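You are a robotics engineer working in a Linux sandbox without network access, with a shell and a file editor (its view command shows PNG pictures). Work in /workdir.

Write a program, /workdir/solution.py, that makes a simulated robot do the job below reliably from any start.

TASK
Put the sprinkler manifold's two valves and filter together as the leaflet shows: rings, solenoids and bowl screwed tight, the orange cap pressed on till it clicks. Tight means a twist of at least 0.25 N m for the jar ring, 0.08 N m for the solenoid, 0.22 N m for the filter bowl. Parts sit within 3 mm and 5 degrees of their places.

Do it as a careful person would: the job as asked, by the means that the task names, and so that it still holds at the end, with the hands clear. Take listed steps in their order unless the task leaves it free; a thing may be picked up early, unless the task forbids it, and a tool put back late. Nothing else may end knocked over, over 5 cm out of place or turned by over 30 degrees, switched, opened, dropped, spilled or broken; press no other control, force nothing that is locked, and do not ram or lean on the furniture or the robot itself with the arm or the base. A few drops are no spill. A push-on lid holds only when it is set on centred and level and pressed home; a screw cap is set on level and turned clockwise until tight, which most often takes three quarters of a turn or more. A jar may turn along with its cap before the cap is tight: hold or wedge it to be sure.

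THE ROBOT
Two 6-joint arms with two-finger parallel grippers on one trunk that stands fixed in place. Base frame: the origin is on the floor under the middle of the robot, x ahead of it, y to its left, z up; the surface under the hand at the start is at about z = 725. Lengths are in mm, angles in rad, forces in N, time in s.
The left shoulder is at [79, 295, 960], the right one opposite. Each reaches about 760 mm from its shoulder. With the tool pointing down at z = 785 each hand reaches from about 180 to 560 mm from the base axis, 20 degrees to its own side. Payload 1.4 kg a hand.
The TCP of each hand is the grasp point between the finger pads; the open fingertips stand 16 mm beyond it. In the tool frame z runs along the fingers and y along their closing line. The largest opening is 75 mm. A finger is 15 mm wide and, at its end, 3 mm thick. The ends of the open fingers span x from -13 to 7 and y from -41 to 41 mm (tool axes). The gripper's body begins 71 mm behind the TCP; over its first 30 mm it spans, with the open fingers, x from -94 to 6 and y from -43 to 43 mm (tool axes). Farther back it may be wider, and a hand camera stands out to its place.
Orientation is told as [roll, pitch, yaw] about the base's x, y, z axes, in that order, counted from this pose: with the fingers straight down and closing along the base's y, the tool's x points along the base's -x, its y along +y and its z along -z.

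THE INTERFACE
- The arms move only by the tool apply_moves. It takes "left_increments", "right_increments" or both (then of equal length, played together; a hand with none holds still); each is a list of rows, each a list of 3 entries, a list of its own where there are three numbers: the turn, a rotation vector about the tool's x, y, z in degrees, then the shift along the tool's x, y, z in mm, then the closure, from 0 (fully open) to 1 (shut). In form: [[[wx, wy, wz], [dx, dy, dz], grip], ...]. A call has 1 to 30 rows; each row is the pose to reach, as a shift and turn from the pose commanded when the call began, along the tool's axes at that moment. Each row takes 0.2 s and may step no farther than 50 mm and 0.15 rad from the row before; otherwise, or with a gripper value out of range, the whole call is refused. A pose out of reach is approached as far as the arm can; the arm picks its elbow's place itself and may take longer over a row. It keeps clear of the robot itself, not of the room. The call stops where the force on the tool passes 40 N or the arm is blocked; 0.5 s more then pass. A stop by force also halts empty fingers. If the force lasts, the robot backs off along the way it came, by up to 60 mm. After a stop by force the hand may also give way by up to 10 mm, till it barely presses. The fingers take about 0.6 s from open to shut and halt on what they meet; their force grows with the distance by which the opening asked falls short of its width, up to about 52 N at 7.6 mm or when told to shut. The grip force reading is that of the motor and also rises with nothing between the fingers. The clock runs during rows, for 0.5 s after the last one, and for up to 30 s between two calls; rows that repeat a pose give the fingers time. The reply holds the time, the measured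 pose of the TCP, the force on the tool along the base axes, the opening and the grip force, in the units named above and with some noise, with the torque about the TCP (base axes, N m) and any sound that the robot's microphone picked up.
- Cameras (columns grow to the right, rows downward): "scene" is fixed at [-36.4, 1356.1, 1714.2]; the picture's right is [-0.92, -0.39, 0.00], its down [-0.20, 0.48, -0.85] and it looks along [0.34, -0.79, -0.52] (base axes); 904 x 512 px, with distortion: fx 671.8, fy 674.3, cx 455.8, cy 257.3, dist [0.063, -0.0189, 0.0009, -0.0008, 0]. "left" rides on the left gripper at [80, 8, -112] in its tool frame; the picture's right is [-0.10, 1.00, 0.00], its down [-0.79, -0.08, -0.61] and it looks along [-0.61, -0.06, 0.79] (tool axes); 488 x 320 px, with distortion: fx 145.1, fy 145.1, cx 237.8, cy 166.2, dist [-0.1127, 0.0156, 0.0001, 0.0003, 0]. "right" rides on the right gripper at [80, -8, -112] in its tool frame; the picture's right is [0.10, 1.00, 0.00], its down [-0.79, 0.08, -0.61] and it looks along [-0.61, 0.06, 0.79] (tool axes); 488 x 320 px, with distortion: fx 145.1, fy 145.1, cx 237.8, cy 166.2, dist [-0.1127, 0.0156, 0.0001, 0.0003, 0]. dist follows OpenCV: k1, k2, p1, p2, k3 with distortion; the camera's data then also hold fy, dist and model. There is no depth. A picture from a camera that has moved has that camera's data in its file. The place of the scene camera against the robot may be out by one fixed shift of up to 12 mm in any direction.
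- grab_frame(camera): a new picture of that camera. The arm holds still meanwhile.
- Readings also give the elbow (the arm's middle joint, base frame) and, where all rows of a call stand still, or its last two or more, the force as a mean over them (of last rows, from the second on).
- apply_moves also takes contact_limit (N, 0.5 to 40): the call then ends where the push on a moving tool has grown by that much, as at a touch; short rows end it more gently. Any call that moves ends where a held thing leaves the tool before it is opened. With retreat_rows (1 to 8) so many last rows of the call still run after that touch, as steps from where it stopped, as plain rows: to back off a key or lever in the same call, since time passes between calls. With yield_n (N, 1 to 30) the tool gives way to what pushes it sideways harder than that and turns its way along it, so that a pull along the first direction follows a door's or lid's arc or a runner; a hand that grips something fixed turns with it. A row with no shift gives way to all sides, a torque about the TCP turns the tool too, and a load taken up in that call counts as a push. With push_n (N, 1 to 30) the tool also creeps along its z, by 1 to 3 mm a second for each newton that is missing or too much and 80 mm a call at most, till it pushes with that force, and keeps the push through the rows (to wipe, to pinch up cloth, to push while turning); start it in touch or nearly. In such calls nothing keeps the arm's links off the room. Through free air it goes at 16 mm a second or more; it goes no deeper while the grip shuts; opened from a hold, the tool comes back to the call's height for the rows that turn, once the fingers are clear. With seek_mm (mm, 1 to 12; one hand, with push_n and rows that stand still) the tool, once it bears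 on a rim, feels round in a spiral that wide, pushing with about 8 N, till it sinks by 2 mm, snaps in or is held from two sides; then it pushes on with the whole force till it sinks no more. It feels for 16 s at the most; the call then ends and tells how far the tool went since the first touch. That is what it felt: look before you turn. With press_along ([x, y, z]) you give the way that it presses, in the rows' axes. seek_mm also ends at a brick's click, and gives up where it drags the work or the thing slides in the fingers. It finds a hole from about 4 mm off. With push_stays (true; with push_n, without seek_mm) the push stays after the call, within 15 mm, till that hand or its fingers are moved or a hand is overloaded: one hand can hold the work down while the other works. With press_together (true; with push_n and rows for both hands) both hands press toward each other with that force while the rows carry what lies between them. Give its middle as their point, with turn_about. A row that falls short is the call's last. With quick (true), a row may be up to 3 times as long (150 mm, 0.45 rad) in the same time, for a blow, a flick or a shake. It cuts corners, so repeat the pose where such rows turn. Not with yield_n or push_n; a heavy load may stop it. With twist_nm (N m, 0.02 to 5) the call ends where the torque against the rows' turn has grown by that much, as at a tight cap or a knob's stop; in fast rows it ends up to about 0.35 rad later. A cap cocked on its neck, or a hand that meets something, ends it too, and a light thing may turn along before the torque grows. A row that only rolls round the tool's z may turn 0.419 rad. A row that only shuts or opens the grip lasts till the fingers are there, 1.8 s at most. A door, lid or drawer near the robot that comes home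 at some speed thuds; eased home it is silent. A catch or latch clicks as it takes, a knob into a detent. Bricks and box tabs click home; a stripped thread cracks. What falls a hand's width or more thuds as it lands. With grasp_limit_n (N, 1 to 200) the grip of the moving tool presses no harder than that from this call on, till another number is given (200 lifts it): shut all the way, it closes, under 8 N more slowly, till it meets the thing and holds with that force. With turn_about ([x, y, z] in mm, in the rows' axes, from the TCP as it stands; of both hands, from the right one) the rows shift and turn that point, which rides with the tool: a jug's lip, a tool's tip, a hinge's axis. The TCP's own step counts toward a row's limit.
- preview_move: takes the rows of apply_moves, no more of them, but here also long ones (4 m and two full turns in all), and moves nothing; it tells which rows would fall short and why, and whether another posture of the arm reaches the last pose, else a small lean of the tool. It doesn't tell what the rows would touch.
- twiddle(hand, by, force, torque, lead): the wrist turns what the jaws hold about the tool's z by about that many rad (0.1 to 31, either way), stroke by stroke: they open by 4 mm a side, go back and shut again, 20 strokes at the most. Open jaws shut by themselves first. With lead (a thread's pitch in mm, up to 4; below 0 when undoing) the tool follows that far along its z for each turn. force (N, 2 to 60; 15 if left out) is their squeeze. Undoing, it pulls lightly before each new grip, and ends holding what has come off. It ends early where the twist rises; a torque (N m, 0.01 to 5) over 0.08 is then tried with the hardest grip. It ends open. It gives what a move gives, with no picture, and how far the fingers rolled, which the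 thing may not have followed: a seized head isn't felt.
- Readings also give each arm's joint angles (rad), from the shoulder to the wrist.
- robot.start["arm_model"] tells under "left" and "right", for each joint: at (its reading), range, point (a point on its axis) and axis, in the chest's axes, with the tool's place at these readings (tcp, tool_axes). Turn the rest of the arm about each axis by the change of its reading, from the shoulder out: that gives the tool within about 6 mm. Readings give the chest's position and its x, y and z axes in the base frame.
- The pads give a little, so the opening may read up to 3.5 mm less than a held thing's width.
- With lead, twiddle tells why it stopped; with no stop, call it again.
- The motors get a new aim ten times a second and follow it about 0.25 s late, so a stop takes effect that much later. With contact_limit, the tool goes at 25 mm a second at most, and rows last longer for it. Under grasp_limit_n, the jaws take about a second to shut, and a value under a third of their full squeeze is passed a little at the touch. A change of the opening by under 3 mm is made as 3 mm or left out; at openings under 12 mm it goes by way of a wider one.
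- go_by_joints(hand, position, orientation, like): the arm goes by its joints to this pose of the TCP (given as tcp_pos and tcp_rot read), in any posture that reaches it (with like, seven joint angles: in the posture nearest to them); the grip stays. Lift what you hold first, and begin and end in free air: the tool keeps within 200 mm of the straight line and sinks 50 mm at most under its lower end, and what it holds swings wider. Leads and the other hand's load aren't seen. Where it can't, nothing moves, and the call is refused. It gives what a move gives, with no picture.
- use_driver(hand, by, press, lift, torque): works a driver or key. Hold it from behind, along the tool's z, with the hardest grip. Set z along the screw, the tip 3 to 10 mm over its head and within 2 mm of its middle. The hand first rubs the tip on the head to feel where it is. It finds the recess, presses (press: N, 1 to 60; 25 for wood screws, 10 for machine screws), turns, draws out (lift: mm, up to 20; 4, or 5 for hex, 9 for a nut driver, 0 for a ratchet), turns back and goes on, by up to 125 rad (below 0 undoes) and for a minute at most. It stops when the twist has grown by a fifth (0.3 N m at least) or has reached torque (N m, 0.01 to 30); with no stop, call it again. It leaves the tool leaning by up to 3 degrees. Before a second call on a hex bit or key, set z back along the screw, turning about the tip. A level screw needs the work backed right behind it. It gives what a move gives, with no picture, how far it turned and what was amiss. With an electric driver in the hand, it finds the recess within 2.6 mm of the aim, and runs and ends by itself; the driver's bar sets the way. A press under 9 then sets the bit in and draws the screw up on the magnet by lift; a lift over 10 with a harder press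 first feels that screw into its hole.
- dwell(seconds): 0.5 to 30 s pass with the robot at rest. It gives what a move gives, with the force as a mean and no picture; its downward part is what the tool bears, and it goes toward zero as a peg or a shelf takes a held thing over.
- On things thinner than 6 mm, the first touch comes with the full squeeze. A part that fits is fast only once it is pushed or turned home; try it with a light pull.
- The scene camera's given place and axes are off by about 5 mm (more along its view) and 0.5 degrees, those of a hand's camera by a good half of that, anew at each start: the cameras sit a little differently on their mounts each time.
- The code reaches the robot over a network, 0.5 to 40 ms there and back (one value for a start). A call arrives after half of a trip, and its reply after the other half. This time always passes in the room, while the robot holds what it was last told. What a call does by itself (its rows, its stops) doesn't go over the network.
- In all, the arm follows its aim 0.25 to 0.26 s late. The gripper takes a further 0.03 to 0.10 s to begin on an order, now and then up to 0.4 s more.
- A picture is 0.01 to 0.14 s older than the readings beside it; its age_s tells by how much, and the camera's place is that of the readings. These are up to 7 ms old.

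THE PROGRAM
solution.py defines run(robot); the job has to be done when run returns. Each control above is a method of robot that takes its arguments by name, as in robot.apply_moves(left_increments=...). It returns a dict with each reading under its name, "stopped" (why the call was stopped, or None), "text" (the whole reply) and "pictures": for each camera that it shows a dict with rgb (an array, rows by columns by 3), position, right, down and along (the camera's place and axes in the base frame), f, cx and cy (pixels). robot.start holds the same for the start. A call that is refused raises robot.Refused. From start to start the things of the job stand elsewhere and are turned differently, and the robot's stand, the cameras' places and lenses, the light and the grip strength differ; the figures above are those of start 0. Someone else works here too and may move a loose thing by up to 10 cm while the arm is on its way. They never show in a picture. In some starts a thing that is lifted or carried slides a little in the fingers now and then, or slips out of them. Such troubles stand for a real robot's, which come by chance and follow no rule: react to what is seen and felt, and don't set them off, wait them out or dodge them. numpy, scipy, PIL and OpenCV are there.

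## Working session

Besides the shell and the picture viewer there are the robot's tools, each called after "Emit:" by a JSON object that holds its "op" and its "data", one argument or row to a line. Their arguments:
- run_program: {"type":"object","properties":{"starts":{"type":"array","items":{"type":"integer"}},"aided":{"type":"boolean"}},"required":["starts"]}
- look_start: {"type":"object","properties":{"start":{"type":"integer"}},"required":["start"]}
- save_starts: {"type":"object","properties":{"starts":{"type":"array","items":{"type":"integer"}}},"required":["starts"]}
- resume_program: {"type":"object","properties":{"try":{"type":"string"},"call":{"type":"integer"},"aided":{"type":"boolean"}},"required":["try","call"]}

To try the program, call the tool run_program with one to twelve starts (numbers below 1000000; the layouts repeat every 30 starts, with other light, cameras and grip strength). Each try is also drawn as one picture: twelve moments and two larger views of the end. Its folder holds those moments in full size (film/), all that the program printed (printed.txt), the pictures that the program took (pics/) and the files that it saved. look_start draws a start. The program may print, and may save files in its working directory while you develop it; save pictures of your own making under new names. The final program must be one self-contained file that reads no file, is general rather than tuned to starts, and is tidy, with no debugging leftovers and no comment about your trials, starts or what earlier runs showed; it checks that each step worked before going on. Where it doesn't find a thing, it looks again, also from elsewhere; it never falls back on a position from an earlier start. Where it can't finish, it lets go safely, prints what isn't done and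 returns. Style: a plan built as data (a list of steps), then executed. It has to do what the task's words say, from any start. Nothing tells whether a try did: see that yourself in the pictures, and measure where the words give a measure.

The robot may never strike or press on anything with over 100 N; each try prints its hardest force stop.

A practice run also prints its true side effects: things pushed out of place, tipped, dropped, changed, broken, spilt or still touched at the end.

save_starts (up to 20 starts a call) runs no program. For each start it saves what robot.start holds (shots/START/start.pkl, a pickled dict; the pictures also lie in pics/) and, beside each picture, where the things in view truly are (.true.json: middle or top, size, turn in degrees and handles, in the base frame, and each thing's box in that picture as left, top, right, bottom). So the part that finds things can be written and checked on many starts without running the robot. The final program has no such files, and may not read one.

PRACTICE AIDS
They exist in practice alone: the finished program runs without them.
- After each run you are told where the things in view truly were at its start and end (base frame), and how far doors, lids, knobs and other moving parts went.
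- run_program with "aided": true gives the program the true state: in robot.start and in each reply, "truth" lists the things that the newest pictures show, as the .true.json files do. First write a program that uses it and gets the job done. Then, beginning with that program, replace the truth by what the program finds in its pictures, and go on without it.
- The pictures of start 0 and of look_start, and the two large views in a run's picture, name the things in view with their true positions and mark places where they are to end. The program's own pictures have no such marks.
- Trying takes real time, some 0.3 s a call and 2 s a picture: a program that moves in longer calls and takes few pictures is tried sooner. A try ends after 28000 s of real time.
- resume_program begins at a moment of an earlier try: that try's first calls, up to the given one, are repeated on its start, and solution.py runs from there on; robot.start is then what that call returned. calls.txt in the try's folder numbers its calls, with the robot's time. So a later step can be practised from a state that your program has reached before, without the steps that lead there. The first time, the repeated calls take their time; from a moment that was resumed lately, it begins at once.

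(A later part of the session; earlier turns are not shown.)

View /workdir/tmp/b.png

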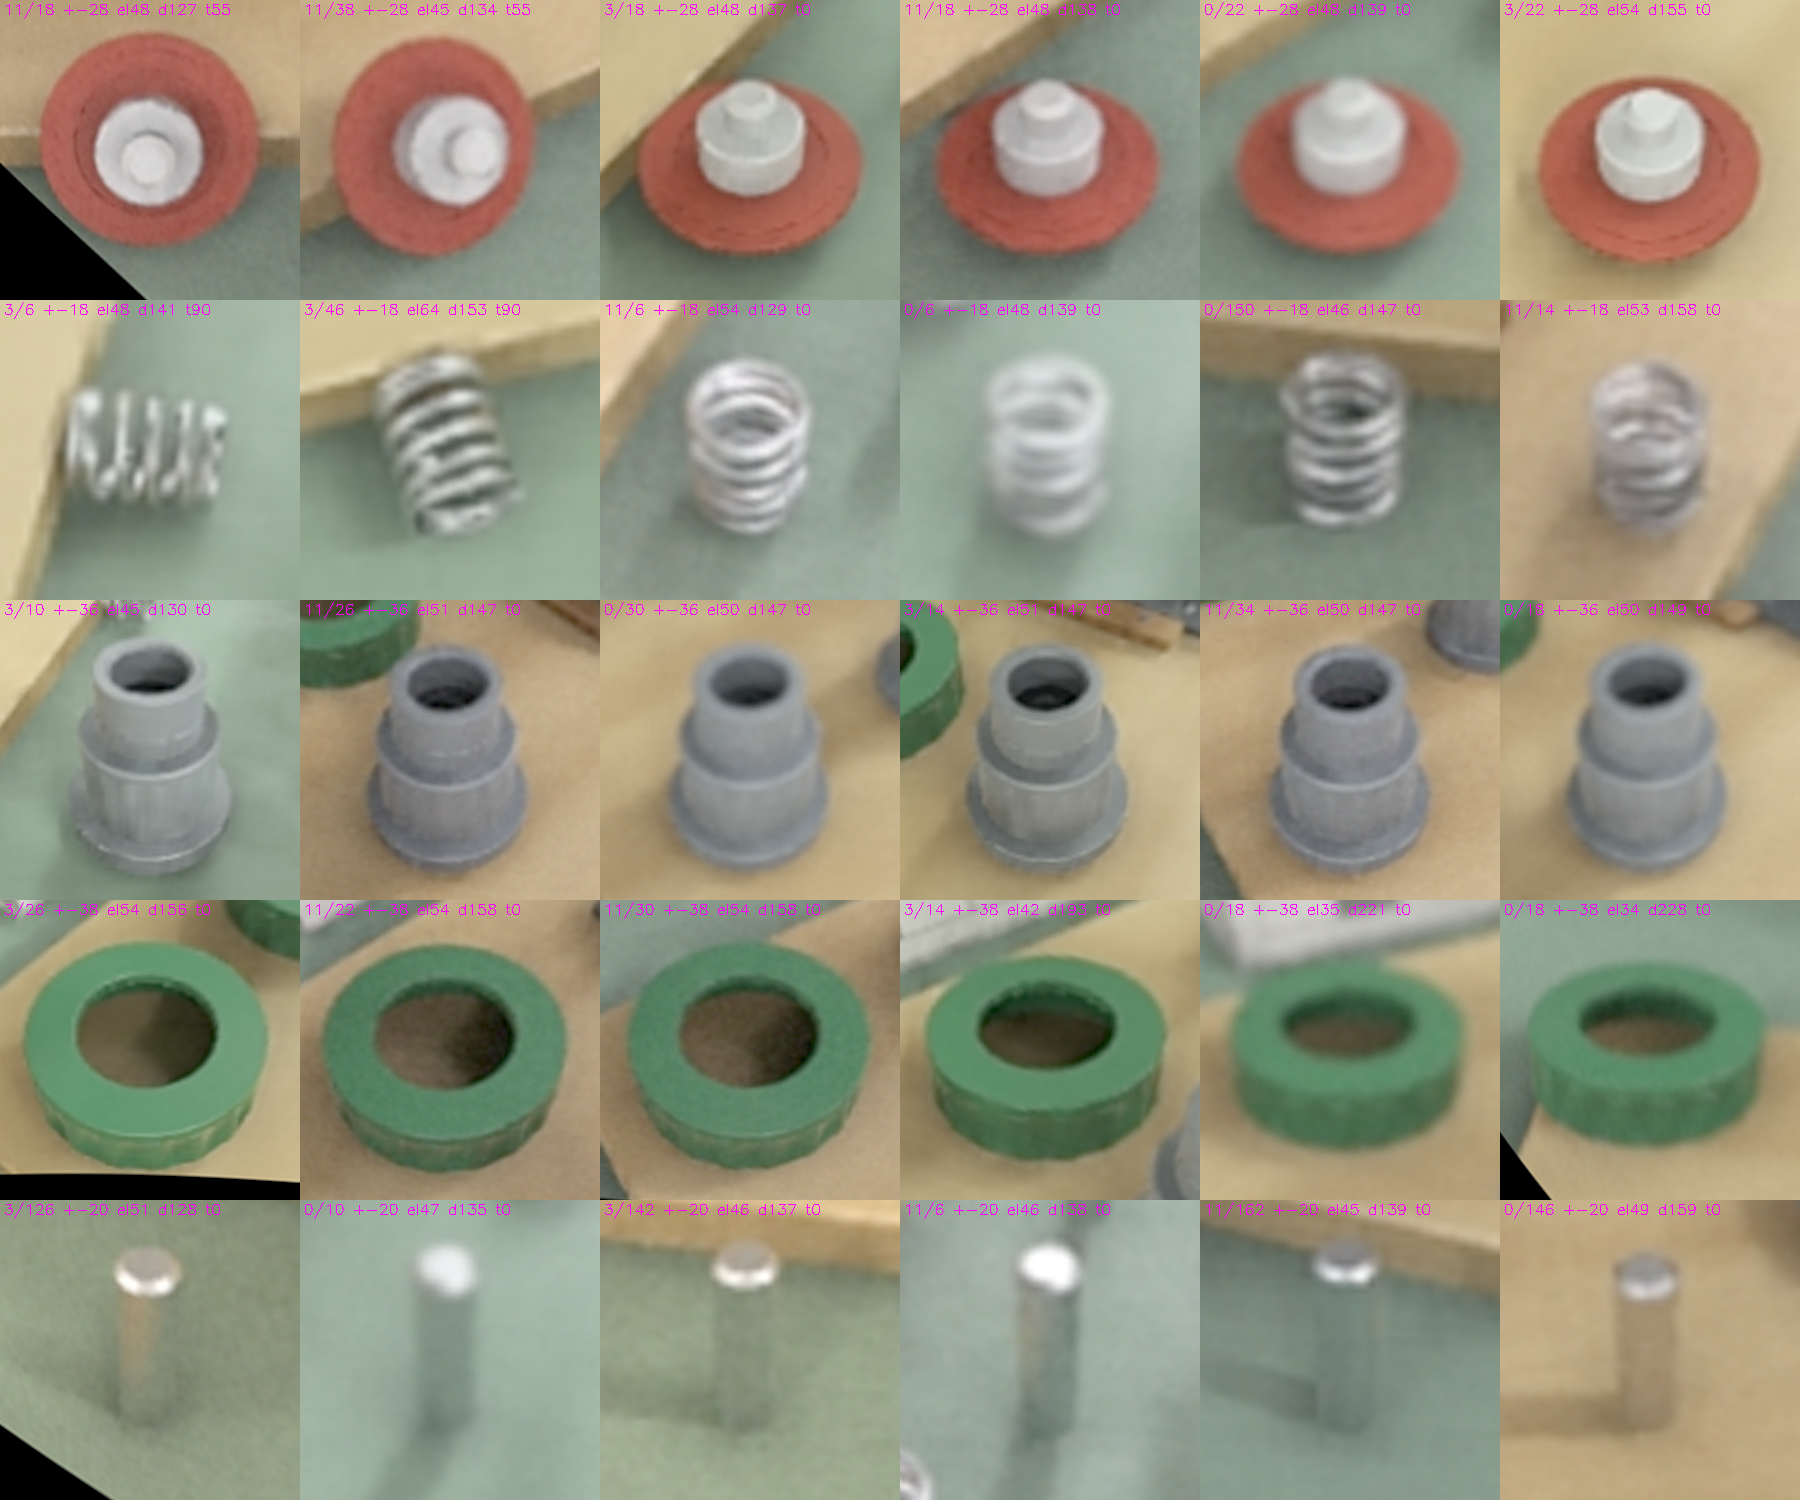

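View /workdir/tmp/a.png

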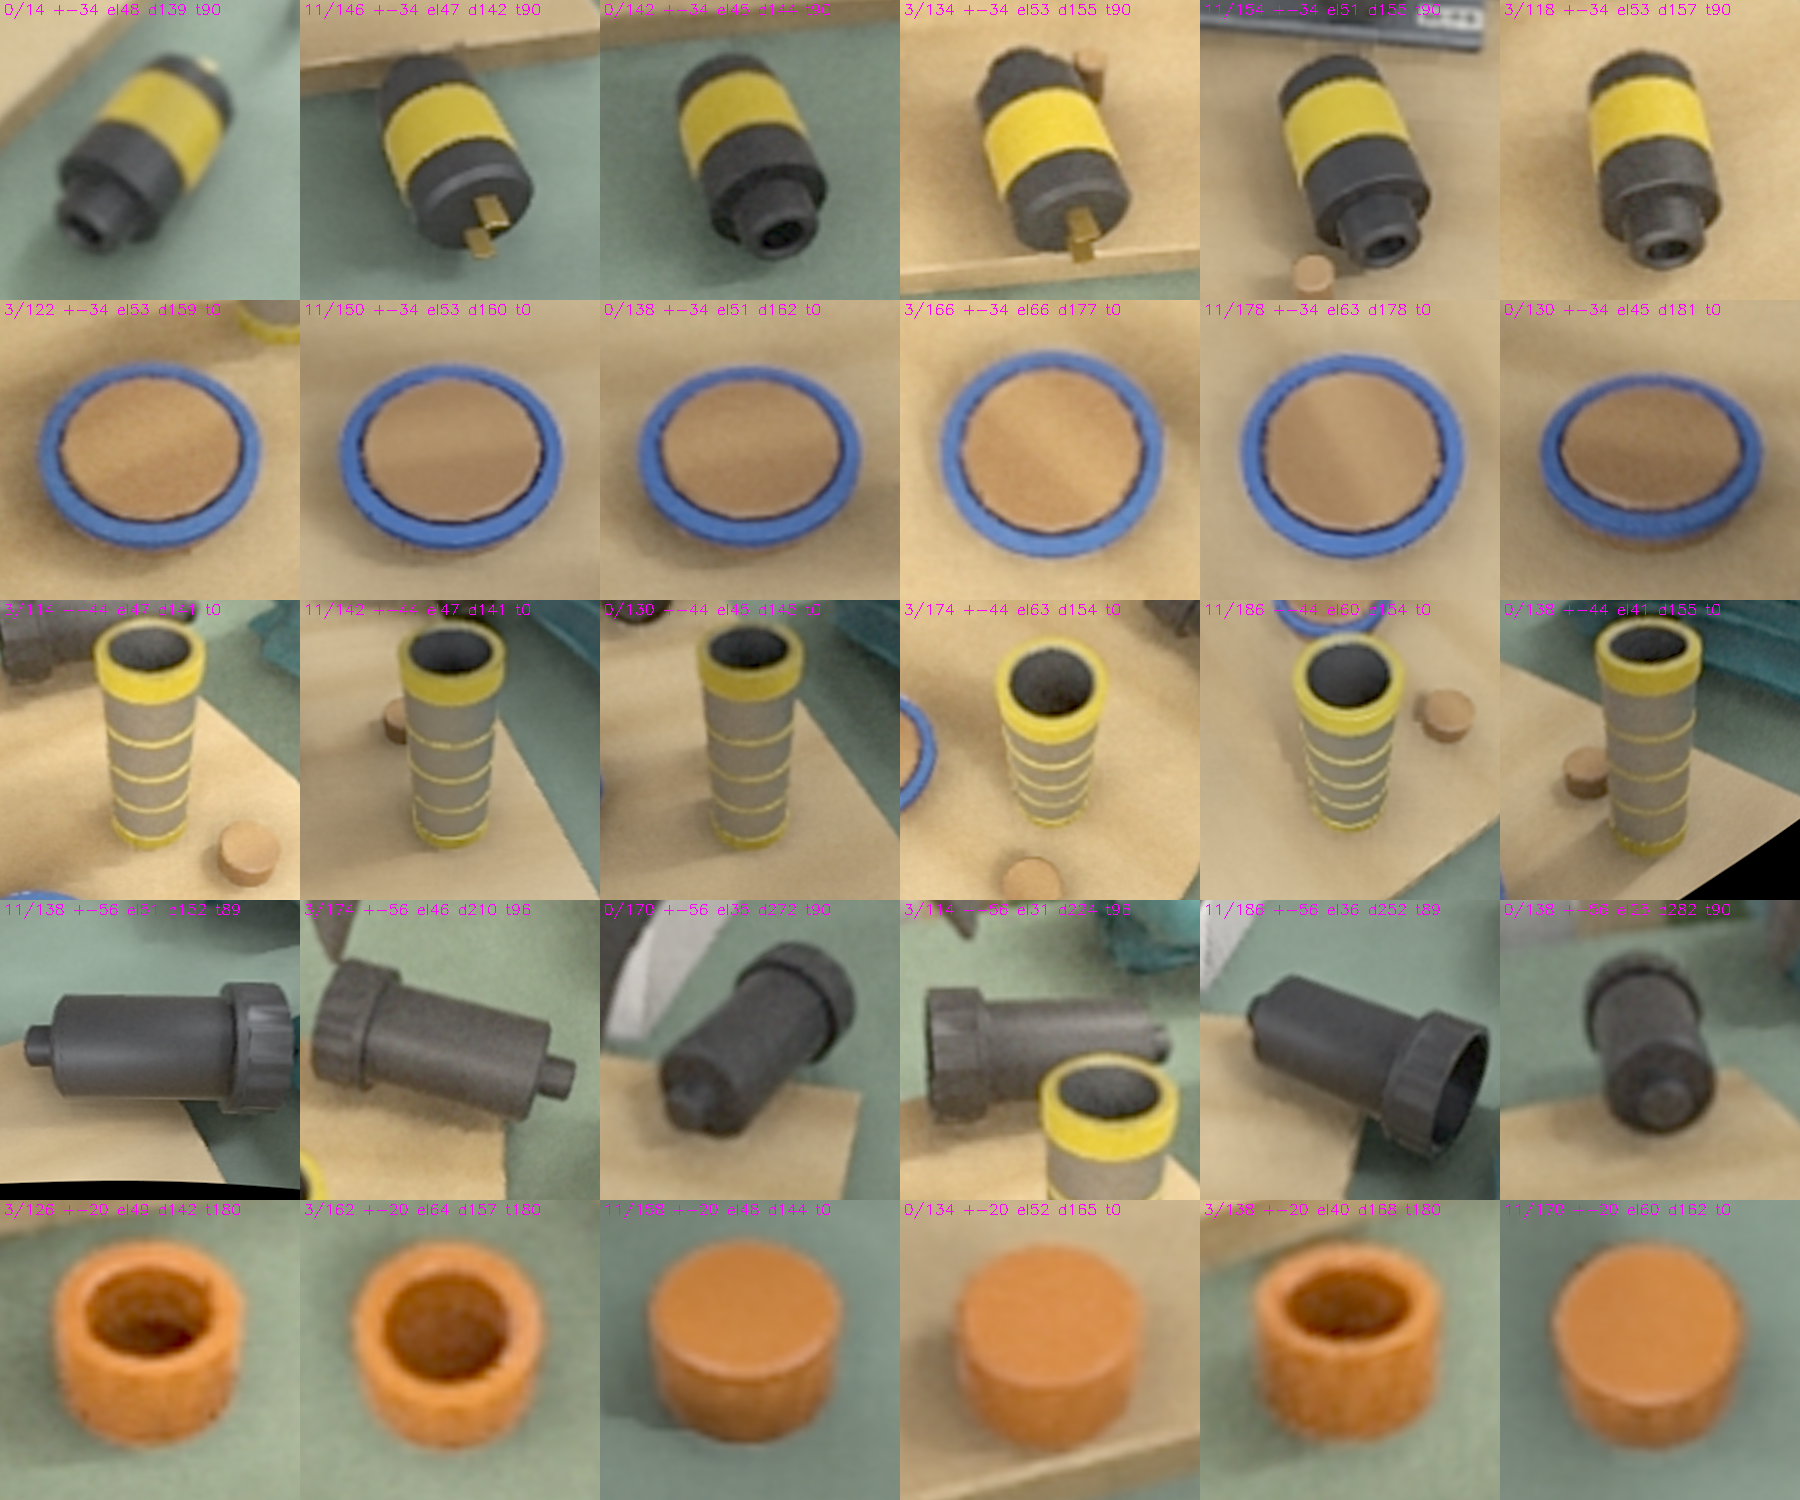

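```bash
cd /workdir; ls; ls dev; wc -l dev/*.py; cat solution.py
```

```text
dev
pics
runs
shots
solution.py
start0
tmp
__pycache__
ba.py
kin.py
leaf.py
model.py
rig.py
t1.py
t2.py
t3.py
t4.py
t5.py
t6.py
t7.py
t8.py
t9.py
util.py
vis.py
   92 dev/ba.py
   34 dev/kin.py
   32 dev/leaf.py
   42 dev/model.py
   30 dev/rig.py
   13 dev/t1.py
   12 dev/t2.py
   23 dev/t3.py
   30 dev/t4.py
   14 dev/t5.py
   42 dev/t6.py
   12 dev/t7.py
   55 dev/t8.py
   15 dev/t9.py
   39 dev/util.py
  162 dev/vis.py
  647 total
import sys,os,time
sys.path.insert(0,'/workdir/dev')
from rig import *
from util import truth
import json
def run(robot):
    g=Rig(robot);rng=np.random.default_rng(0)
    TT={(t['name'],tuple(t['centre'])):t for t in robot.start['truth'] if 'size' in t}
    P=[np.array(t['centre']) for t in TT.values()]
    gk=[np.array(t['centre']) for t in TT.values() if t['name']=='gasket'][0];B=gk+[8,212,-10]
    try:
        for h in SIDE:
            s=SIDE[h];o='left' if s<0 else 'right'
            g.goj(o,pose((250,-s*450,950),-s*30,0));g.goj(h,pose((380,s*250,920),0,10))
            Q=sorted([p for p in P if s*(p[1]-B[1]/2)>0],key=lambda p:np.arctan2(p[1]-s*300,p[0]-60))
            for k,(dy,tilt,ahead) in enumerate([(-35,40,95),(35,25,70),(0,0,40)]):
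                for p in Q[::1 if k%2==0 else -1]:
                    yaw=np.degrees(np.arctan2(p[1]-s*300,p[0]-60))+dy
                    M=pose((0,0,0),yaw,tilt);c=M[:3,:3]@[80,0,-112];d=np.array([np.cos(np.radians(yaw)),np.sin(np.radians(yaw)),0])
                    M[:3,3]=p-d*ahead-c;M[2,3]=835 if p[0]>B[0]-130 else 800
                    if margin(M,h)<.05 or M[0,3]>B[0]+150: continue
                    up=g.cmd[h].copy();up[2,3]=max(850,up[2,3]);u2=M.copy();u2[2,3]=850
                    g.move(h,up);g.move(h,u2);g.move(h,M);g.grab(h)
            up=g.cmd[h].copy();up[2,3]=880;g.move(h,up)
            M=pose((B[0]+20,B[1],850),-s*28,45)
            for ax in range(6):
                for sg in(1,-1):
                    a=ik(M,h);a[ax]+=sg*.04
                    g.move(h,fk(a,h));g.move(h,M);g.show(h);g.grab(h)
            for op in(.3,.6,1,0): g.move(h,M,op);g.grab(h)
            g.move(h,pose((380,s*250,920),0,10))
    finally: g.dump()
```

```bash
cd /workdir/dev; cat util.py kin.py rig.py
```

```text
import json,pickle,numpy as np,cv2
np.set_printoptions(precision=2,suppress=True,linewidth=200)
def load(i): return pickle.load(open(f'/workdir/shots/{i}/start.pkl','rb'))
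def truth(i):
    T={}
    for c in ['scene','left','right']:
        for t in json.load(open(f'/workdir/shots/{i}/pics/000_{c}.true.json'))['things']:
            if 'size' in t: T[(t['name'],tuple(t['centre']))]=t
    return list(T.values())
def proj(p,X):
    R=np.array([p['right'],p['down'],p['along']]); Y=(np.asarray(X,float)-p['position'])@R.T
    x=Y[...,0]/Y[...,2]; y=Y[...,1]/Y[...,2]; k1,k2,p1,p2,k3=p['dist']; r=x*x+y*y
    s=1+r*(k1+r*(k2+r*k3))
    return np.stack([p['f']*(x*s+2*p1*x*y+p2*(r+2*x*x))+p['cx'],p['fy']*(y*s+p1*(r+2*y*y)+2*p2*x*y)+p['cy']],-1)
def ray(p,uv):
    K=np.array([[p['f'],0,p['cx']],[0,p['fy'],p['cy']],[0,0,1]])
    n=cv2.undistortPointsIter(np.array(uv,float).reshape(-1,1,2),K,np.array(p['dist'],float),None,None,(3,50,1e-9)).reshape(-1,2)
    R=np.array([p['right'],p['down'],p['along']])
    return np.c_[n,np.ones(len(n))]@R
def onz(p,uv,z):
    d=ray(p,uv); return np.array(p['position'])+d*((z-p['position'][2])/d[:,2])[:,None]
def rect(p,o,u,v,w,h,s):
    a,b=np.meshgrid(np.arange(int(w*s))/s,np.arange(int(h*s))/s)
    X=np.array(o)+a[...,None]*np.array(u)+b[...,None]*np.array(v)
    m=proj(p,X).astype(np.float32)
    return cv2.remap(p['rgb'],m[...,0],m[...,1],cv2.INTER_CUBIC)
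def save(n,rgb): cv2.imwrite(f'/workdir/tmp/{n}.png',np.ascontiguousarray(rgb[...,::-1]))
def logof(run,n='log.pkl'):
    import glob
    return pickle.load(open(glob.glob(f'/workdir/runs/{int(run):03d}_*')[0]+'/'+n,'rb'))
def pics(L,cam=None):
    return [(i,c,p) for i,e in enumerate(L) for c,p in e['pictures'].items() if cam is None or c in cam]
def sheet(ims,cols,name,labels=None):
    ims=[np.ascontiguousarray(i).copy() for i in ims]
    if labels is not None:
        for i,l in zip(ims,labels): cv2.putText(i,str(l),(3,14),0,.5,(255,0,255),1)
    while len(ims)%cols: ims.append(ims[0]*0)
    save(name,np.vstack([np.hstack(ims[k:k+cols]) for k in range(0,len(ims),cols)]))
def logat(name,n='log.pkl'): return pickle.load(open(f'/workdir/runs/{name}/{n}','rb'))
import numpy as np
from scipy.spatial.transform import Rotation as Ro
R0=np.diag([-1.,1,-1])
def rx(a): c,s=np.cos(a),np.sin(a); return np.array([[1,0,0],[0,c,-s],[0,s,c]])
def ry(a): c,s=np.cos(a),np.sin(a); return np.array([[c,0,s],[0,1,0],[-s,0,c]])
def rz(a): c,s=np.cos(a),np.sin(a); return np.array([[c,-s,0],[s,c,0],[0,0,1]])
def T(R=np.eye(3),p=(0,0,0)):
    M=np.eye(4);M[:3,:3]=R;M[:3,3]=p;return M
def inv(M): return T(M[:3,:3].T,-M[:3,:3].T@M[:3,3])
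def pose(p,yaw=0,tilt=0): return T(rz(np.radians(yaw))@ry(-np.radians(tilt))@R0,p)
def read(r,h):
    a=r[h+'_tcp_rot']; return T(rz(a[2])@ry(a[1])@rx(a[0])@R0,r[h+'_tcp_pos'])
SIDE={'left':1,'right':-1}
def joints(r,h):
    q=np.array(r[h+'_joint angles']);s=SIDE[h]
    return np.array([-s*q[0],q[1],q[3],q[4],s*(q[5]-np.pi/2),s*q[6]])
def fk(a,h):
    M=T(rz(a[0]),(60,300*SIDE[h],960))@T(ry(a[1]),(20,0,0))@T(ry(a[2]-np.pi/2),(0,0,264))@T(ry(a[3]-np.pi/2),(245,0,60))@T(rx(a[4]),(0,0,-74))@T(rz(a[5]))@T(R0,(-44,0,-166.3))
    return M
def ik(M,h):
    R=M[:3,:3]@R0; P=M[:3,3]-R@np.array([-44,0,-166.3])-np.array([60,300*SIDE[h],960])
    a1=np.arctan2(P[1],P[0]); Q=rz(-a1)@R
    b=np.arcsin(-Q[1,2]); pit=np.arctan2(Q[0,2],Q[2,2]); c=np.arctan2(Q[1,0],Q[1,1])
    w=np.array([np.hypot(P[0],P[1])-20+74*np.sin(pit),P[2]+74*np.cos(pit)])
    L=np.hypot(245,60);d=np.hypot(*w); cs=(d*d-264**2-L*L)/(2*264*L)
    if abs(cs)>1: return None
    e=np.arccos(cs); a2=np.arctan2(w[0],w[1])-np.arctan2(L*np.sin(e),264+L*cs); a3=e+np.arctan2(60,245)
    return np.array([a1,a2,a3,pit+np.pi-a2-a3,b,c])
LO=np.array([-2.5,-1.535,0.6,-1.535,-1.535,-2.059]);HI=np.array([2.5,2.059,3.054,1.535,1.535,2.059])
def margin(M,h):
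    a=ik(M,h)
    return -1 if a is None else min((a-LO).min(),(HI-a).min())
def rv(R): return Ro.from_matrix(R).as_rotvec()
def ex(v): return Ro.from_rotvec(v).as_matrix()
import numpy as np,pickle,time
from kin import *
np.set_printoptions(precision=1,suppress=True,linewidth=200)
class Rig:
    def __init__(s,robot):
        s.robot=robot;s.last=robot.start;s.log=[dict(robot.start,call='start')]
        s.cmd={h:read(robot.start,h) for h in SIDE};s.grip={h:0. for h in SIDE}
    def do(s,name,**k):
        r=getattr(s.robot,name)(**k)
        if name not in('grab_frame','preview_move'): s.last=r
        s.log.append(dict(r,call=name,args=k,cmd={h:s.cmd[h].copy() for h in SIDE}));return r
    def show(s,h,tag=''):
        r=s.last;M=read(r,h);c=s.cmd[h]
        print(len(s.log)-1,tag,h,'t',r['time_s'],'p',M[:3,3],'err',M[:3,3]-c[:3,3],np.degrees(rv(M[:3,:3]@c[:3,:3].T)),'F',r[h+'_wrist_force'],'M',r[h+'_moment'],'open',r[h+'_opening'],r[h+'_gripper_force'],r['stopped'] or '')
    def goj(s,h,M):
        e=Ro.from_matrix(M[:3,:3]@R0).as_euler('xyz');s.cmd[h]=M
        return s.do('go_by_joints',hand=h,position=M[:3,3].tolist(),orientation=e.tolist())
    def rows(s,h,Ms,g=None,**k):
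        c=inv(s.cmd[h]);g=s.grip[h] if g is None else g
        rows=[[np.degrees(rv((c@M)[:3,:3])).tolist(),(c@M)[:3,3].tolist(),g] for M in Ms]
        s.cmd[h]=Ms[-1];s.grip[h]=g
        return s.do('apply_moves',**{h+'_increments':rows},**k)
    def move(s,h,M,g=None,step=35,rstep=.12,hold=0,**k):
        A=s.cmd[h];d=M[:3,3]-A[:3,3];w=rv(M[:3,:3]@A[:3,:3].T)
        n=max(1,int(np.ceil(max(np.linalg.norm(d)/step,np.linalg.norm(w)/rstep))))
        Ms=[T(ex(w*i/n)@A[:3,:3],A[:3,3]+d*i/n) for i in range(1,n+1)]+[M]*hold
        for i in range(0,len(Ms),30): r=s.rows(h,Ms[i:i+30],g,**k)
        return r
    def grab(s,c): return s.do('grab_frame',camera=c)
    def dump(s,n='log.pkl'): pickle.dump(s.log,open(n,'wb'))
```

```bash
cd /workdir/dev; cat vis.py model.py
```

```text
import numpy as np,cv2
from scipy.spatial import ConvexHull
from kin import *
def unit(v): return v/(np.linalg.norm(v,axis=-1,keepdims=True)+1e-12)
def app(M,P): return np.asarray(P,float)@M[:3,:3].T+M[:3,3]
def cam_of(p):
    U,_,V=np.linalg.svd(np.array([p['right'],p['down'],p['along']]).T); return T(U@V,p['position'])
class View:
    def __init__(s,p):
        s.raw=p['rgb'].astype(np.float32);s.img=s.raw;s.h,s.w=s.img.shape[:2]
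        s.pose=cam_of(p);s.f=np.array([p['f'],p['fy']]);s.c=np.array([p['cx'],p['cy']]);s.dist=np.array(p['dist'],float)
    def warp(s,x):
        k1,k2,p1,p2,k3=s.dist;r=(x*x).sum(-1,keepdims=True)
        return x*(1+r*(k1+r*(k2+r*k3))+2*(p2*x[...,:1]+p1*x[...,1:]))+r*np.array([p2,p1])
    def project(s,P):
        Y=app(inv(s.pose),P);x=Y[...,:2]/np.maximum(Y[...,2:],1e-3)
        ok=(np.abs(x)<1.25*np.array([s.w,s.h])/s.f*.6).all(-1)
        return np.where(ok[...,None],s.warp(np.clip(x,-9,9))*s.f+s.c,-999.)
    def rays(s,uv):
        K=np.array([[s.f[0],0,s.c[0]],[0,s.f[1],s.c[1]],[0,0,1]])
        x=cv2.undistortPointsIter(np.ascontiguousarray(uv,float).reshape(-1,1,2),K,s.dist,None,None,(1,20,0)).reshape(-1,2)
        return unit(np.c_[x,np.ones(len(x))])@s.pose[:3,:3].T
    def inside(s,uv,m=2): return (uv[...,0]>m)&(uv[...,0]<s.w-1-m)&(uv[...,1]>m)&(uv[...,1]<s.h-1-m)
    def sample(s,uv,img=None):
        img=s.img if img is None else img
        m=uv.reshape(-1,2).astype(np.float32);n=len(m);m=np.resize(m,(-(-n//1024),1024,2))
        return cv2.remap(img,m,None,cv2.INTER_LINEAR,borderMode=cv2.BORDER_REPLICATE).reshape((-1,)+img.shape[2:])[:n].reshape(uv.shape[:-1]+img.shape[2:])
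class Lathe:
    def __init__(s,prof,n=40,m=5):
        s.p=np.array([q[:2] for q in prof],float);s.n=n;s.m=m
        cols=[];c=None
        for q in prof[:-1]: c=q[2] if len(q)>2 else c; cols.append(c)
        s.col=np.array(cols,float);s.d=np.diff(s.p,axis=0);s.nrm=unit(np.c_[s.d[:,1],-s.d[:,0]])
        s.mid=np.array([0,0,(s.p[:,1].min()+s.p[:,1].max())/2]);s.rad=np.hypot(s.p[:,0],s.p[:,1]-s.mid[2]).max()
    def cast(s,o,d):
        nr,nz=s.nrm.T;c=nr*s.p[:-1,0]+nz*s.p[:-1,1]-nz*o[2]
        A=np.outer(d[:,0]**2+d[:,1]**2,nr**2)-np.outer(d[:,2]**2,nz**2)
        B=np.outer(d[:,:2]@o[:2],nr**2)+np.outer(d[:,2],nz*c);C=nr**2*(o[:2]@o[:2])-c*c
        q=np.sqrt(np.maximum(B*B-A*C,0));A=np.where(np.abs(A)<1e-12,1e-12,A)
        t=np.stack([(-B-q)/A,(-B+q)/A],1)
        x,y,z=[o[i]+t*d[:,i,None,None] for i in range(3)]
        dr,dz=np.hypot(x,y)-s.p[:-1,0],z-s.p[:-1,1]
        u=(dr*s.d[:,0]+dz*s.d[:,1])/(s.d**2).sum(1)
        t=np.where((t>0)&(u>=0)&(u<=1)&(np.abs(dr*nr+dz*nz)<.01),t,np.inf).reshape(len(d),-1)
        k=t.argmin(1);t=t[np.arange(len(d)),k];k%=len(nr)
        P=o+d*np.minimum(t,1e4)[:,None]
        return t,s.col[k],np.c_[unit(P[:,:2])*nr[k,None],nz[k]]
    def contour(s,o):
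        a=np.arange(s.n)*2*np.pi/s.n;p=s.p[s.p[:,0]>0]
        r=np.repeat(p[:,0],s.n);z=np.repeat(p[:,1],s.n);a=np.tile(a,len(p))
        P=[np.c_[r*np.cos(a),r*np.sin(a),z]];D=[np.c_[-np.sin(a),np.cos(a),0*a]];W=[r*2*np.pi/s.n]
        u=(np.arange(s.m)+.5)/s.m
        for p,d,n in zip(s.p,s.d,s.nrm):
            if n[0]>.05:
                b=np.arccos(np.clip((p[0]+n[1]/n[0]*(p[1]-o[2]))/np.hypot(o[0],o[1]),-1,1))
                for a in np.arctan2(o[1],o[0])+np.array([b,-b]):
                    e=np.array([[np.cos(a),np.sin(a),0],[0,0,1]])
                    P.append((p+u[:,None]*d)@e);D.append(np.tile(unit(d)@e,(s.m,1)));W.append(np.full(s.m,np.hypot(*d)/s.m))
        return np.vstack(P),np.vstack(D),np.concatenate(W)
class Hull:
    def __init__(s,V,col,n=8,edges=None,planes=None):
        s.V=V=np.array(V,float);s.col=np.array(col,float);s.n=n
        if edges is None:
            H=ConvexHull(V);E=H.equations
            edges=sorted({tuple(sorted(set(H.simplices[i])&set(H.simplices[j]))) for i in range(len(E)) for j in H.neighbors[i] if E[i,:3]@E[j,:3]<.999})
            planes=np.unique(E.round(6),axis=0)
        s.E=np.array(edges);s.pl=planes
        s.mid=(V.min(0)+V.max(0))/2;s.rad=np.linalg.norm(V-s.mid,axis=1).max()
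    def cast(s,o,d):
        den=d@s.pl[:,:3].T;den=np.where(np.abs(den)<1e-12,1e-12,den);t=-(s.pl[:,:3]@o+s.pl[:,3])/den
        a=np.where(den<0,t,-np.inf);k=a.argmax(1);a=a.max(1);b=np.where(den>0,t,np.inf).min(1)
        return np.where((a<b)&(a>0),a,np.inf),np.broadcast_to(s.col,d.shape),s.pl[k,:3]
    def contour(s,o):
        a,b=s.V[s.E[:,0]],s.V[s.E[:,1]];L=np.linalg.norm(b-a,axis=1)
        cnt=np.broadcast_to(s.n,L.shape);k=np.repeat(np.arange(len(L)),cnt);u=np.concatenate([(np.arange(c)+.5)/c for c in cnt])
        return a[k]+u[:,None]*(b-a)[k],unit(b-a)[k],(L/cnt)[k]
def box(x,y,z,col,n=(8,8,1)):
    V=[(a,b,c) for a in x for b in y for c in z]
    E=[(i,i|b) for b in(4,2,1) for i in range(8) if not i&b]
    pl=np.array([[-1,0,0,x[0]],[1,0,0,-x[1]],[0,-1,0,y[0]],[0,1,0,-y[1]],[0,0,-1,z[0]],[0,0,1,-z[1]]],float)
    return Hull(V,col,np.repeat(n,4),E,pl)
def cast(bodies,o,d):
    t=np.full(len(d),np.inf);col=np.full(d.shape,np.nan);who=np.full(len(d),-1)
    for i,(sh,M) in enumerate(bodies):
        c=app(M,sh.mid)-o;a=d@c
        k=np.flatnonzero((c@c-a*a<sh.rad**2)&(a-sh.rad<t)&(a+sh.rad>0))
        if not len(k): continue
        u,cl,n=sh.cast(app(inv(M),o),d[k]@M[:3,:3]);m=u<t[k];k=k[m]
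        t[k]=u[m];who[k]=i;col[k]=cl[m]*(.78+.22*(n[m]@M[2,:3]))[:,None]
    return t,col,who
def render(v,bodies,s=1,roi=None):
    x0,y0,x1,y1=roi or (0,0,v.w,v.h)
    uv=np.stack(np.meshgrid((np.arange((x1-x0)*s)+.5)/s-.5+x0,(np.arange((y1-y0)*s)+.5)/s-.5+y0),-1)
    t,col,who=cast(bodies,v.pose[:3,3],v.rays(uv))
    return col.reshape(uv.shape[:2]+(3,)),who.reshape(uv.shape[:2]),t.reshape(uv.shape[:2])
def contour(bodies,o):
    out=[]
    for i,(sh,M) in enumerate(bodies):
        P,D,W=sh.contour(app(inv(M),o));out.append((app(M,P),D@M[:3,:3].T,W,np.full(len(W),i)))
    return [np.concatenate(a) for a in zip(*out)]
STEP=.5
def edges(v,bodies,others,reach):
    o=v.pose[:3,3];P,D,W,own=contour(bodies,o)
    uv=v.project(P);idx=np.flatnonzero(v.inside(uv,4));P,D,W,own,uv=P[idx],D[idx],W[idx],own[idx],uv[idx]
    if not len(idx): return None
    tg=(v.project(P+.1*D)-uv)*10;ln=np.linalg.norm(tg,axis=1);tg=unit(tg);n=tg[:,::-1]*[1,-1]
    dist=np.linalg.norm(P-o,axis=1)
    allb=list(bodies)+list(others)
    t0,_,w0=cast(allb,o,unit(P-o))
    k=np.flatnonzero((t0>dist-1.5)&(W*ln>.25))
    idx,P,W,own,uv,ln,tg,n,dist=[a[k] for a in(idx,P,W,own,uv,ln,tg,n,dist)]
    if not len(idx): return None
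    t,col,who=cast(allb,o,v.rays(np.vstack([uv-.8*n,uv+.8*n])))
    t=t.reshape(2,-1);col=col.reshape(2,-1,3);who=who.reshape(2,-1)
    e=col[1]-col[0];known=~np.isnan(e[:,0]);mag=np.linalg.norm(np.nan_to_num(e),axis=1)
    blocked=((who>=len(bodies))&(t<dist-3)).any(0)
    k=np.flatnonzero((who==own).any(0)&~blocked&((mag>12)|~known))
    idx,P,W,own,uv,ln,tg,n,e,known,mag=[a[k] for a in(idx,P,W,own,uv,ln,tg,n,e,known,mag)];col=col[:,k]
    if not len(idx): return None
    K=int(reach/STEP);ks=np.arange(-K-4,K+5)*STEP
    line=uv[:,None]+ks[:,None]*n[:,None];sp=np.clip(W*ln/3,.3,1.5)[:,None,None]*tg[:,None]
    I=(v.sample(line)+v.sample(line+sp)+v.sample(line-sp))/3
    g=I[:,6:-2]-I[:,2:-6]
    side=np.stack([I[:,:-8],I[:,8:]])
    gm=np.linalg.norm(g,axis=2)
    along=np.where(known[:,None],(g*unit(np.nan_to_num(e))[:,None]).sum(2),gm)
    S=np.maximum(along,0)**2/(gm+1e-6)
    a=side+12;b=col[:,:,None]+12;lg=np.log(a/b);lum=lg.mean(-1)
    mis=np.nan_to_num((lum/.55)**2+((lg-lum[...,None])**2).sum(-1)/.25**2)
    like=1/(1+mis.sum(0)/2)
    return dict(idx=idx,P=P,own=own,uv=uv,n=n,w=np.minimum(W*ln,6)/3,G=S,like=like,mag=np.where(known,mag,40.),col=col,side=side,K=K)
def jac(v,E,centre):
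    P=E['P'];g=np.stack([((v.project(P+.1*a)-E['uv'])*10*E['n']).sum(1) for a in np.eye(3)],1)
    return np.c_[np.cross(P-centre,g),g]
def peaks(E,m=4):
    G=E['G'];a,b,c=G[:,:-2],G[:,1:-1],G[:,2:]
    q=np.where((b>=a)&(b>c),b*b/(b*b+(6+.15*E['mag'][:,None])**2)*E['like'][:,1:-1],0)
    k=np.argsort(-q,axis=1)[:,:m];r=np.arange(len(G))[:,None]
    off=(k+1-E['K']+np.clip(.5*(a-c)[r,k]/np.minimum((a-2*b+c)[r,k],-1e-6),-.5,.5))*STEP
    return off,q[r,k]
def solve(J,off,q,w,info,x0,sigmas):
    x=np.zeros(J.shape[1])
    for s in sigmas:
        for _ in range(3):
            r=off-(J@x)[:,None];p=q*np.exp(-.5*(r/s)**2);p=p/(p.sum(1,keepdims=True)+.08)*w[:,None]*np.sqrt(q)
            a=p.sum(1)/max(s,.7)**2;H=J.T@(J*a[:,None])
            x=x+np.linalg.solve(H+info,J.T@((p*r).sum(1))/max(s,.7)**2+info@(x0-x))
    return x,H,p
def twist(x,centre): R=ex(x[:3]); return T(R,centre-R@centre+x[3:])
def untwist(M,centre): return np.r_[rv(M[:3,:3]),app(M,centre)-centre]
def locate(v,bodies,others,sr=.05,sp=10,passes=(14,5,3)):
    prior=v.pose.copy();info=np.diag([sr**-2]*3+[sp**-2]*3)
    for reach in passes:
        E=edges(v,bodies,others,reach)
        if E is None: return None
        c=v.pose[:3,3].copy();off,q=peaks(E)
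        x,H,p=solve(-jac(v,E,c),off,q,E['w'],info,untwist(prior@inv(v.pose),c),np.geomspace(reach/2,.7,5))
        v.pose=twist(x,c)@v.pose
    v.info=H;k=p.argmax(1);r=np.arange(len(k))
    E['hit']=E['uv']+off[r,k][:,None]*E['n'];E['p']=p[r,k];E['q']=q[r,k]
    v.fit=(p.sum(),E['w'].sum())
    return E
from vis import *
WOOD=(185,150,100);GREEN=(100,128,102);PLATE=(62,66,76);CLEAT=(160,112,68);BODY=(42,46,42);PIPE=(205,203,198);LABEL=(175,170,160);PEG=(150,112,70);DARK=(50,50,50);BLACK=(14,14,14)
PAR=dict(bx0=-140,bx1=140,by0=-325,by1=325,px0=-12,px1=102,py0=-122,py1=122,ph=5,cg=1,cw=10.8,cl=30,ch=5.8,sx=45.3,
 vx=40,v1=0,v2=-86,fy=86,vr=24.8,vh=50,vi=21.4,vl=43,vj=15.4,sr=8.8,si=4.6,sh=34.8,fr=24.4,fh=37,fn=20.1,ft=50,fi=13.1,fb=20.1,fc=33,
 ox=-9.7,orr=14,oz=21,ol=11,on=12.5,pipx=86.3,pipz=21,pipr=12.6,pips=16,pe0=-109,pe1=107.7,tl=21.6,
 lx0=-6.6,lx1=2.2,ly=-25.9,lw=9.3,gx=-92,g1=128,g2=80,g3=22,g4=-26,g5=-87.8,g6=-149.8,gr=4.7,gh=6.2,kr=8.3,kh=8.3,ki=4.1,hr=4.1,hh=13.5,ex_=-8,ey=-286.2,er=9.1,eh=9,ax=-8,ay=-212,ar=21,ah=12)
def at(x,y,z,R=np.eye(3)): return T(R,(x,y,z))
def fixture(P,B):
    globals().update(P)
    I=np.eye(4);o=[]
    o.append((box((bx0,bx1),(by0,by1),(-12,0),WOOD,(40,90,1)),I))
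    o.append((box((px0,px1),(py0,py1),(0,ph),PLATE,(25,50,1)),I))
    o.append((box((px0-cg-cw,px0-cg),(-cl,cl),(0,ch),CLEAT,(4,14,2)),I))
    for s in(1,-1): o.append((box((sx-cl,sx+cl),sorted((s*(py1+cg),s*(py1+cg+cw))),(0,ch),CLEAT,(14,4,2)),I))
    for y in(v1,v2): o.append((Lathe([(vr,ph,BODY),(vr,vh),(vi,vh),(vi,vl),(vj,vl,BLACK),(vj,sh-5),(sr,sh-5),(sr,sh,(130,130,128)),(si,sh,BLACK),(0,sh)]),at(vx,y,0)))
    o.append((Lathe([(fb,ph,BODY),(fb,fc),(fr,fc),(fr,fh),(fn,fh),(fn,ft),(fi,ft,BLACK),(fi,20),(0,20)]),at(vx,fy,0)))
    for y in(v1,v2,fy):
        o.append((Lathe([(0,0,BODY),(orr,0),(orr,ol),(on,ol),(on,75)],24),at(ox,y,oz,ry(np.pi/2))))
        o.append((box((lx0,lx1),(y+ly-lw,y+ly+lw),(ph,ph+.2),LABEL,(4,6,1)),I))
    pr=[(0,pe0,PIPE),(pips,pe0),(pips,v2+tl),(pipr,v2+tl),(pipr,v1-tl),(pips,v1-tl),(pips,v1+tl),(pipr,v1+tl),(pipr,fy-tl),(pips,fy-tl),(pips,pe1),(0,pe1)]
    o.append((Lathe(pr,20,8),at(pipx,0,pipz,rx(-np.pi/2))))
    for y in(g1,g2): o.append((Lathe([(gr,0,PEG),(gr,gh),(0,gh)],12,2),at(gx,y,0)))
    for y in(g3,g4): o.append((Lathe([(kr,0,PEG),(kr,kh),(ki,kh,(50,35,20)),(ki,0),(0,0)],16,2),at(gx,y,0)))
    for y in(g5,g6): o.append((Lathe([(hr,0,PEG),(hr,hh),(0,hh)],12,3),at(gx,y,0)))
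    o.append((Lathe([(er,0,PEG),(er,eh),(0,eh)],16,2),at(ex_,ey,0)))
    return [(s,B@M) for s,M in o]
def table(B): return [(box((-330,330),(-600,600),(-40,-12),GREEN),B)]
FING=[(6,0,16),(6,2.5,16),(-6,0,16),(-6,2.5,16),(6,3,-58),(6,26,-56),(-78,3,-50),(-78,26,-50),(-78,3,-60),(-78,26,-60)]
FS=[Hull(np.array(FING)*[1,s,1],DARK) for s in(1,-1)]
PALM=box((-94,8),(-48,48),(-84,-58),DARK);MOTOR=Lathe([(0,-200,DARK),(30,-200),(30,-84),(0,-84)])
def gripper(M,op): return [(FS[0],M@at(0,op/2,0)),(FS[1],M@at(0,-op/2,0)),(PALM,M),(MOTOR,M@at(-44,0,0))]
def mount(h):
    s=SIDE[h];d=load0[h];return d
import pickle
_d=pickle.load(open('/workdir/shots/0/start.pkl','rb'))
load0={h:inv(read(_d,h))@cam_of(_d['pictures'][h]) for h in SIDE}
def overlay(v,E,s=3,gam=.6):
    im=cv2.resize((255*(np.clip(v.img,0,255)/255)**gam).astype(np.uint8),None,fx=s,fy=s,interpolation=cv2.INTER_CUBIC)
    if E is not None:
      for u,p,w in zip(v.project(E['P']),E['p'],E['w']):
        cv2.circle(im,tuple(np.round(((u+.5)*s-.5)*16).astype(int)),12,(0,255,0) if p>.3*w else (255,0,0),-1,cv2.LINE_AA,4)
    return im
```

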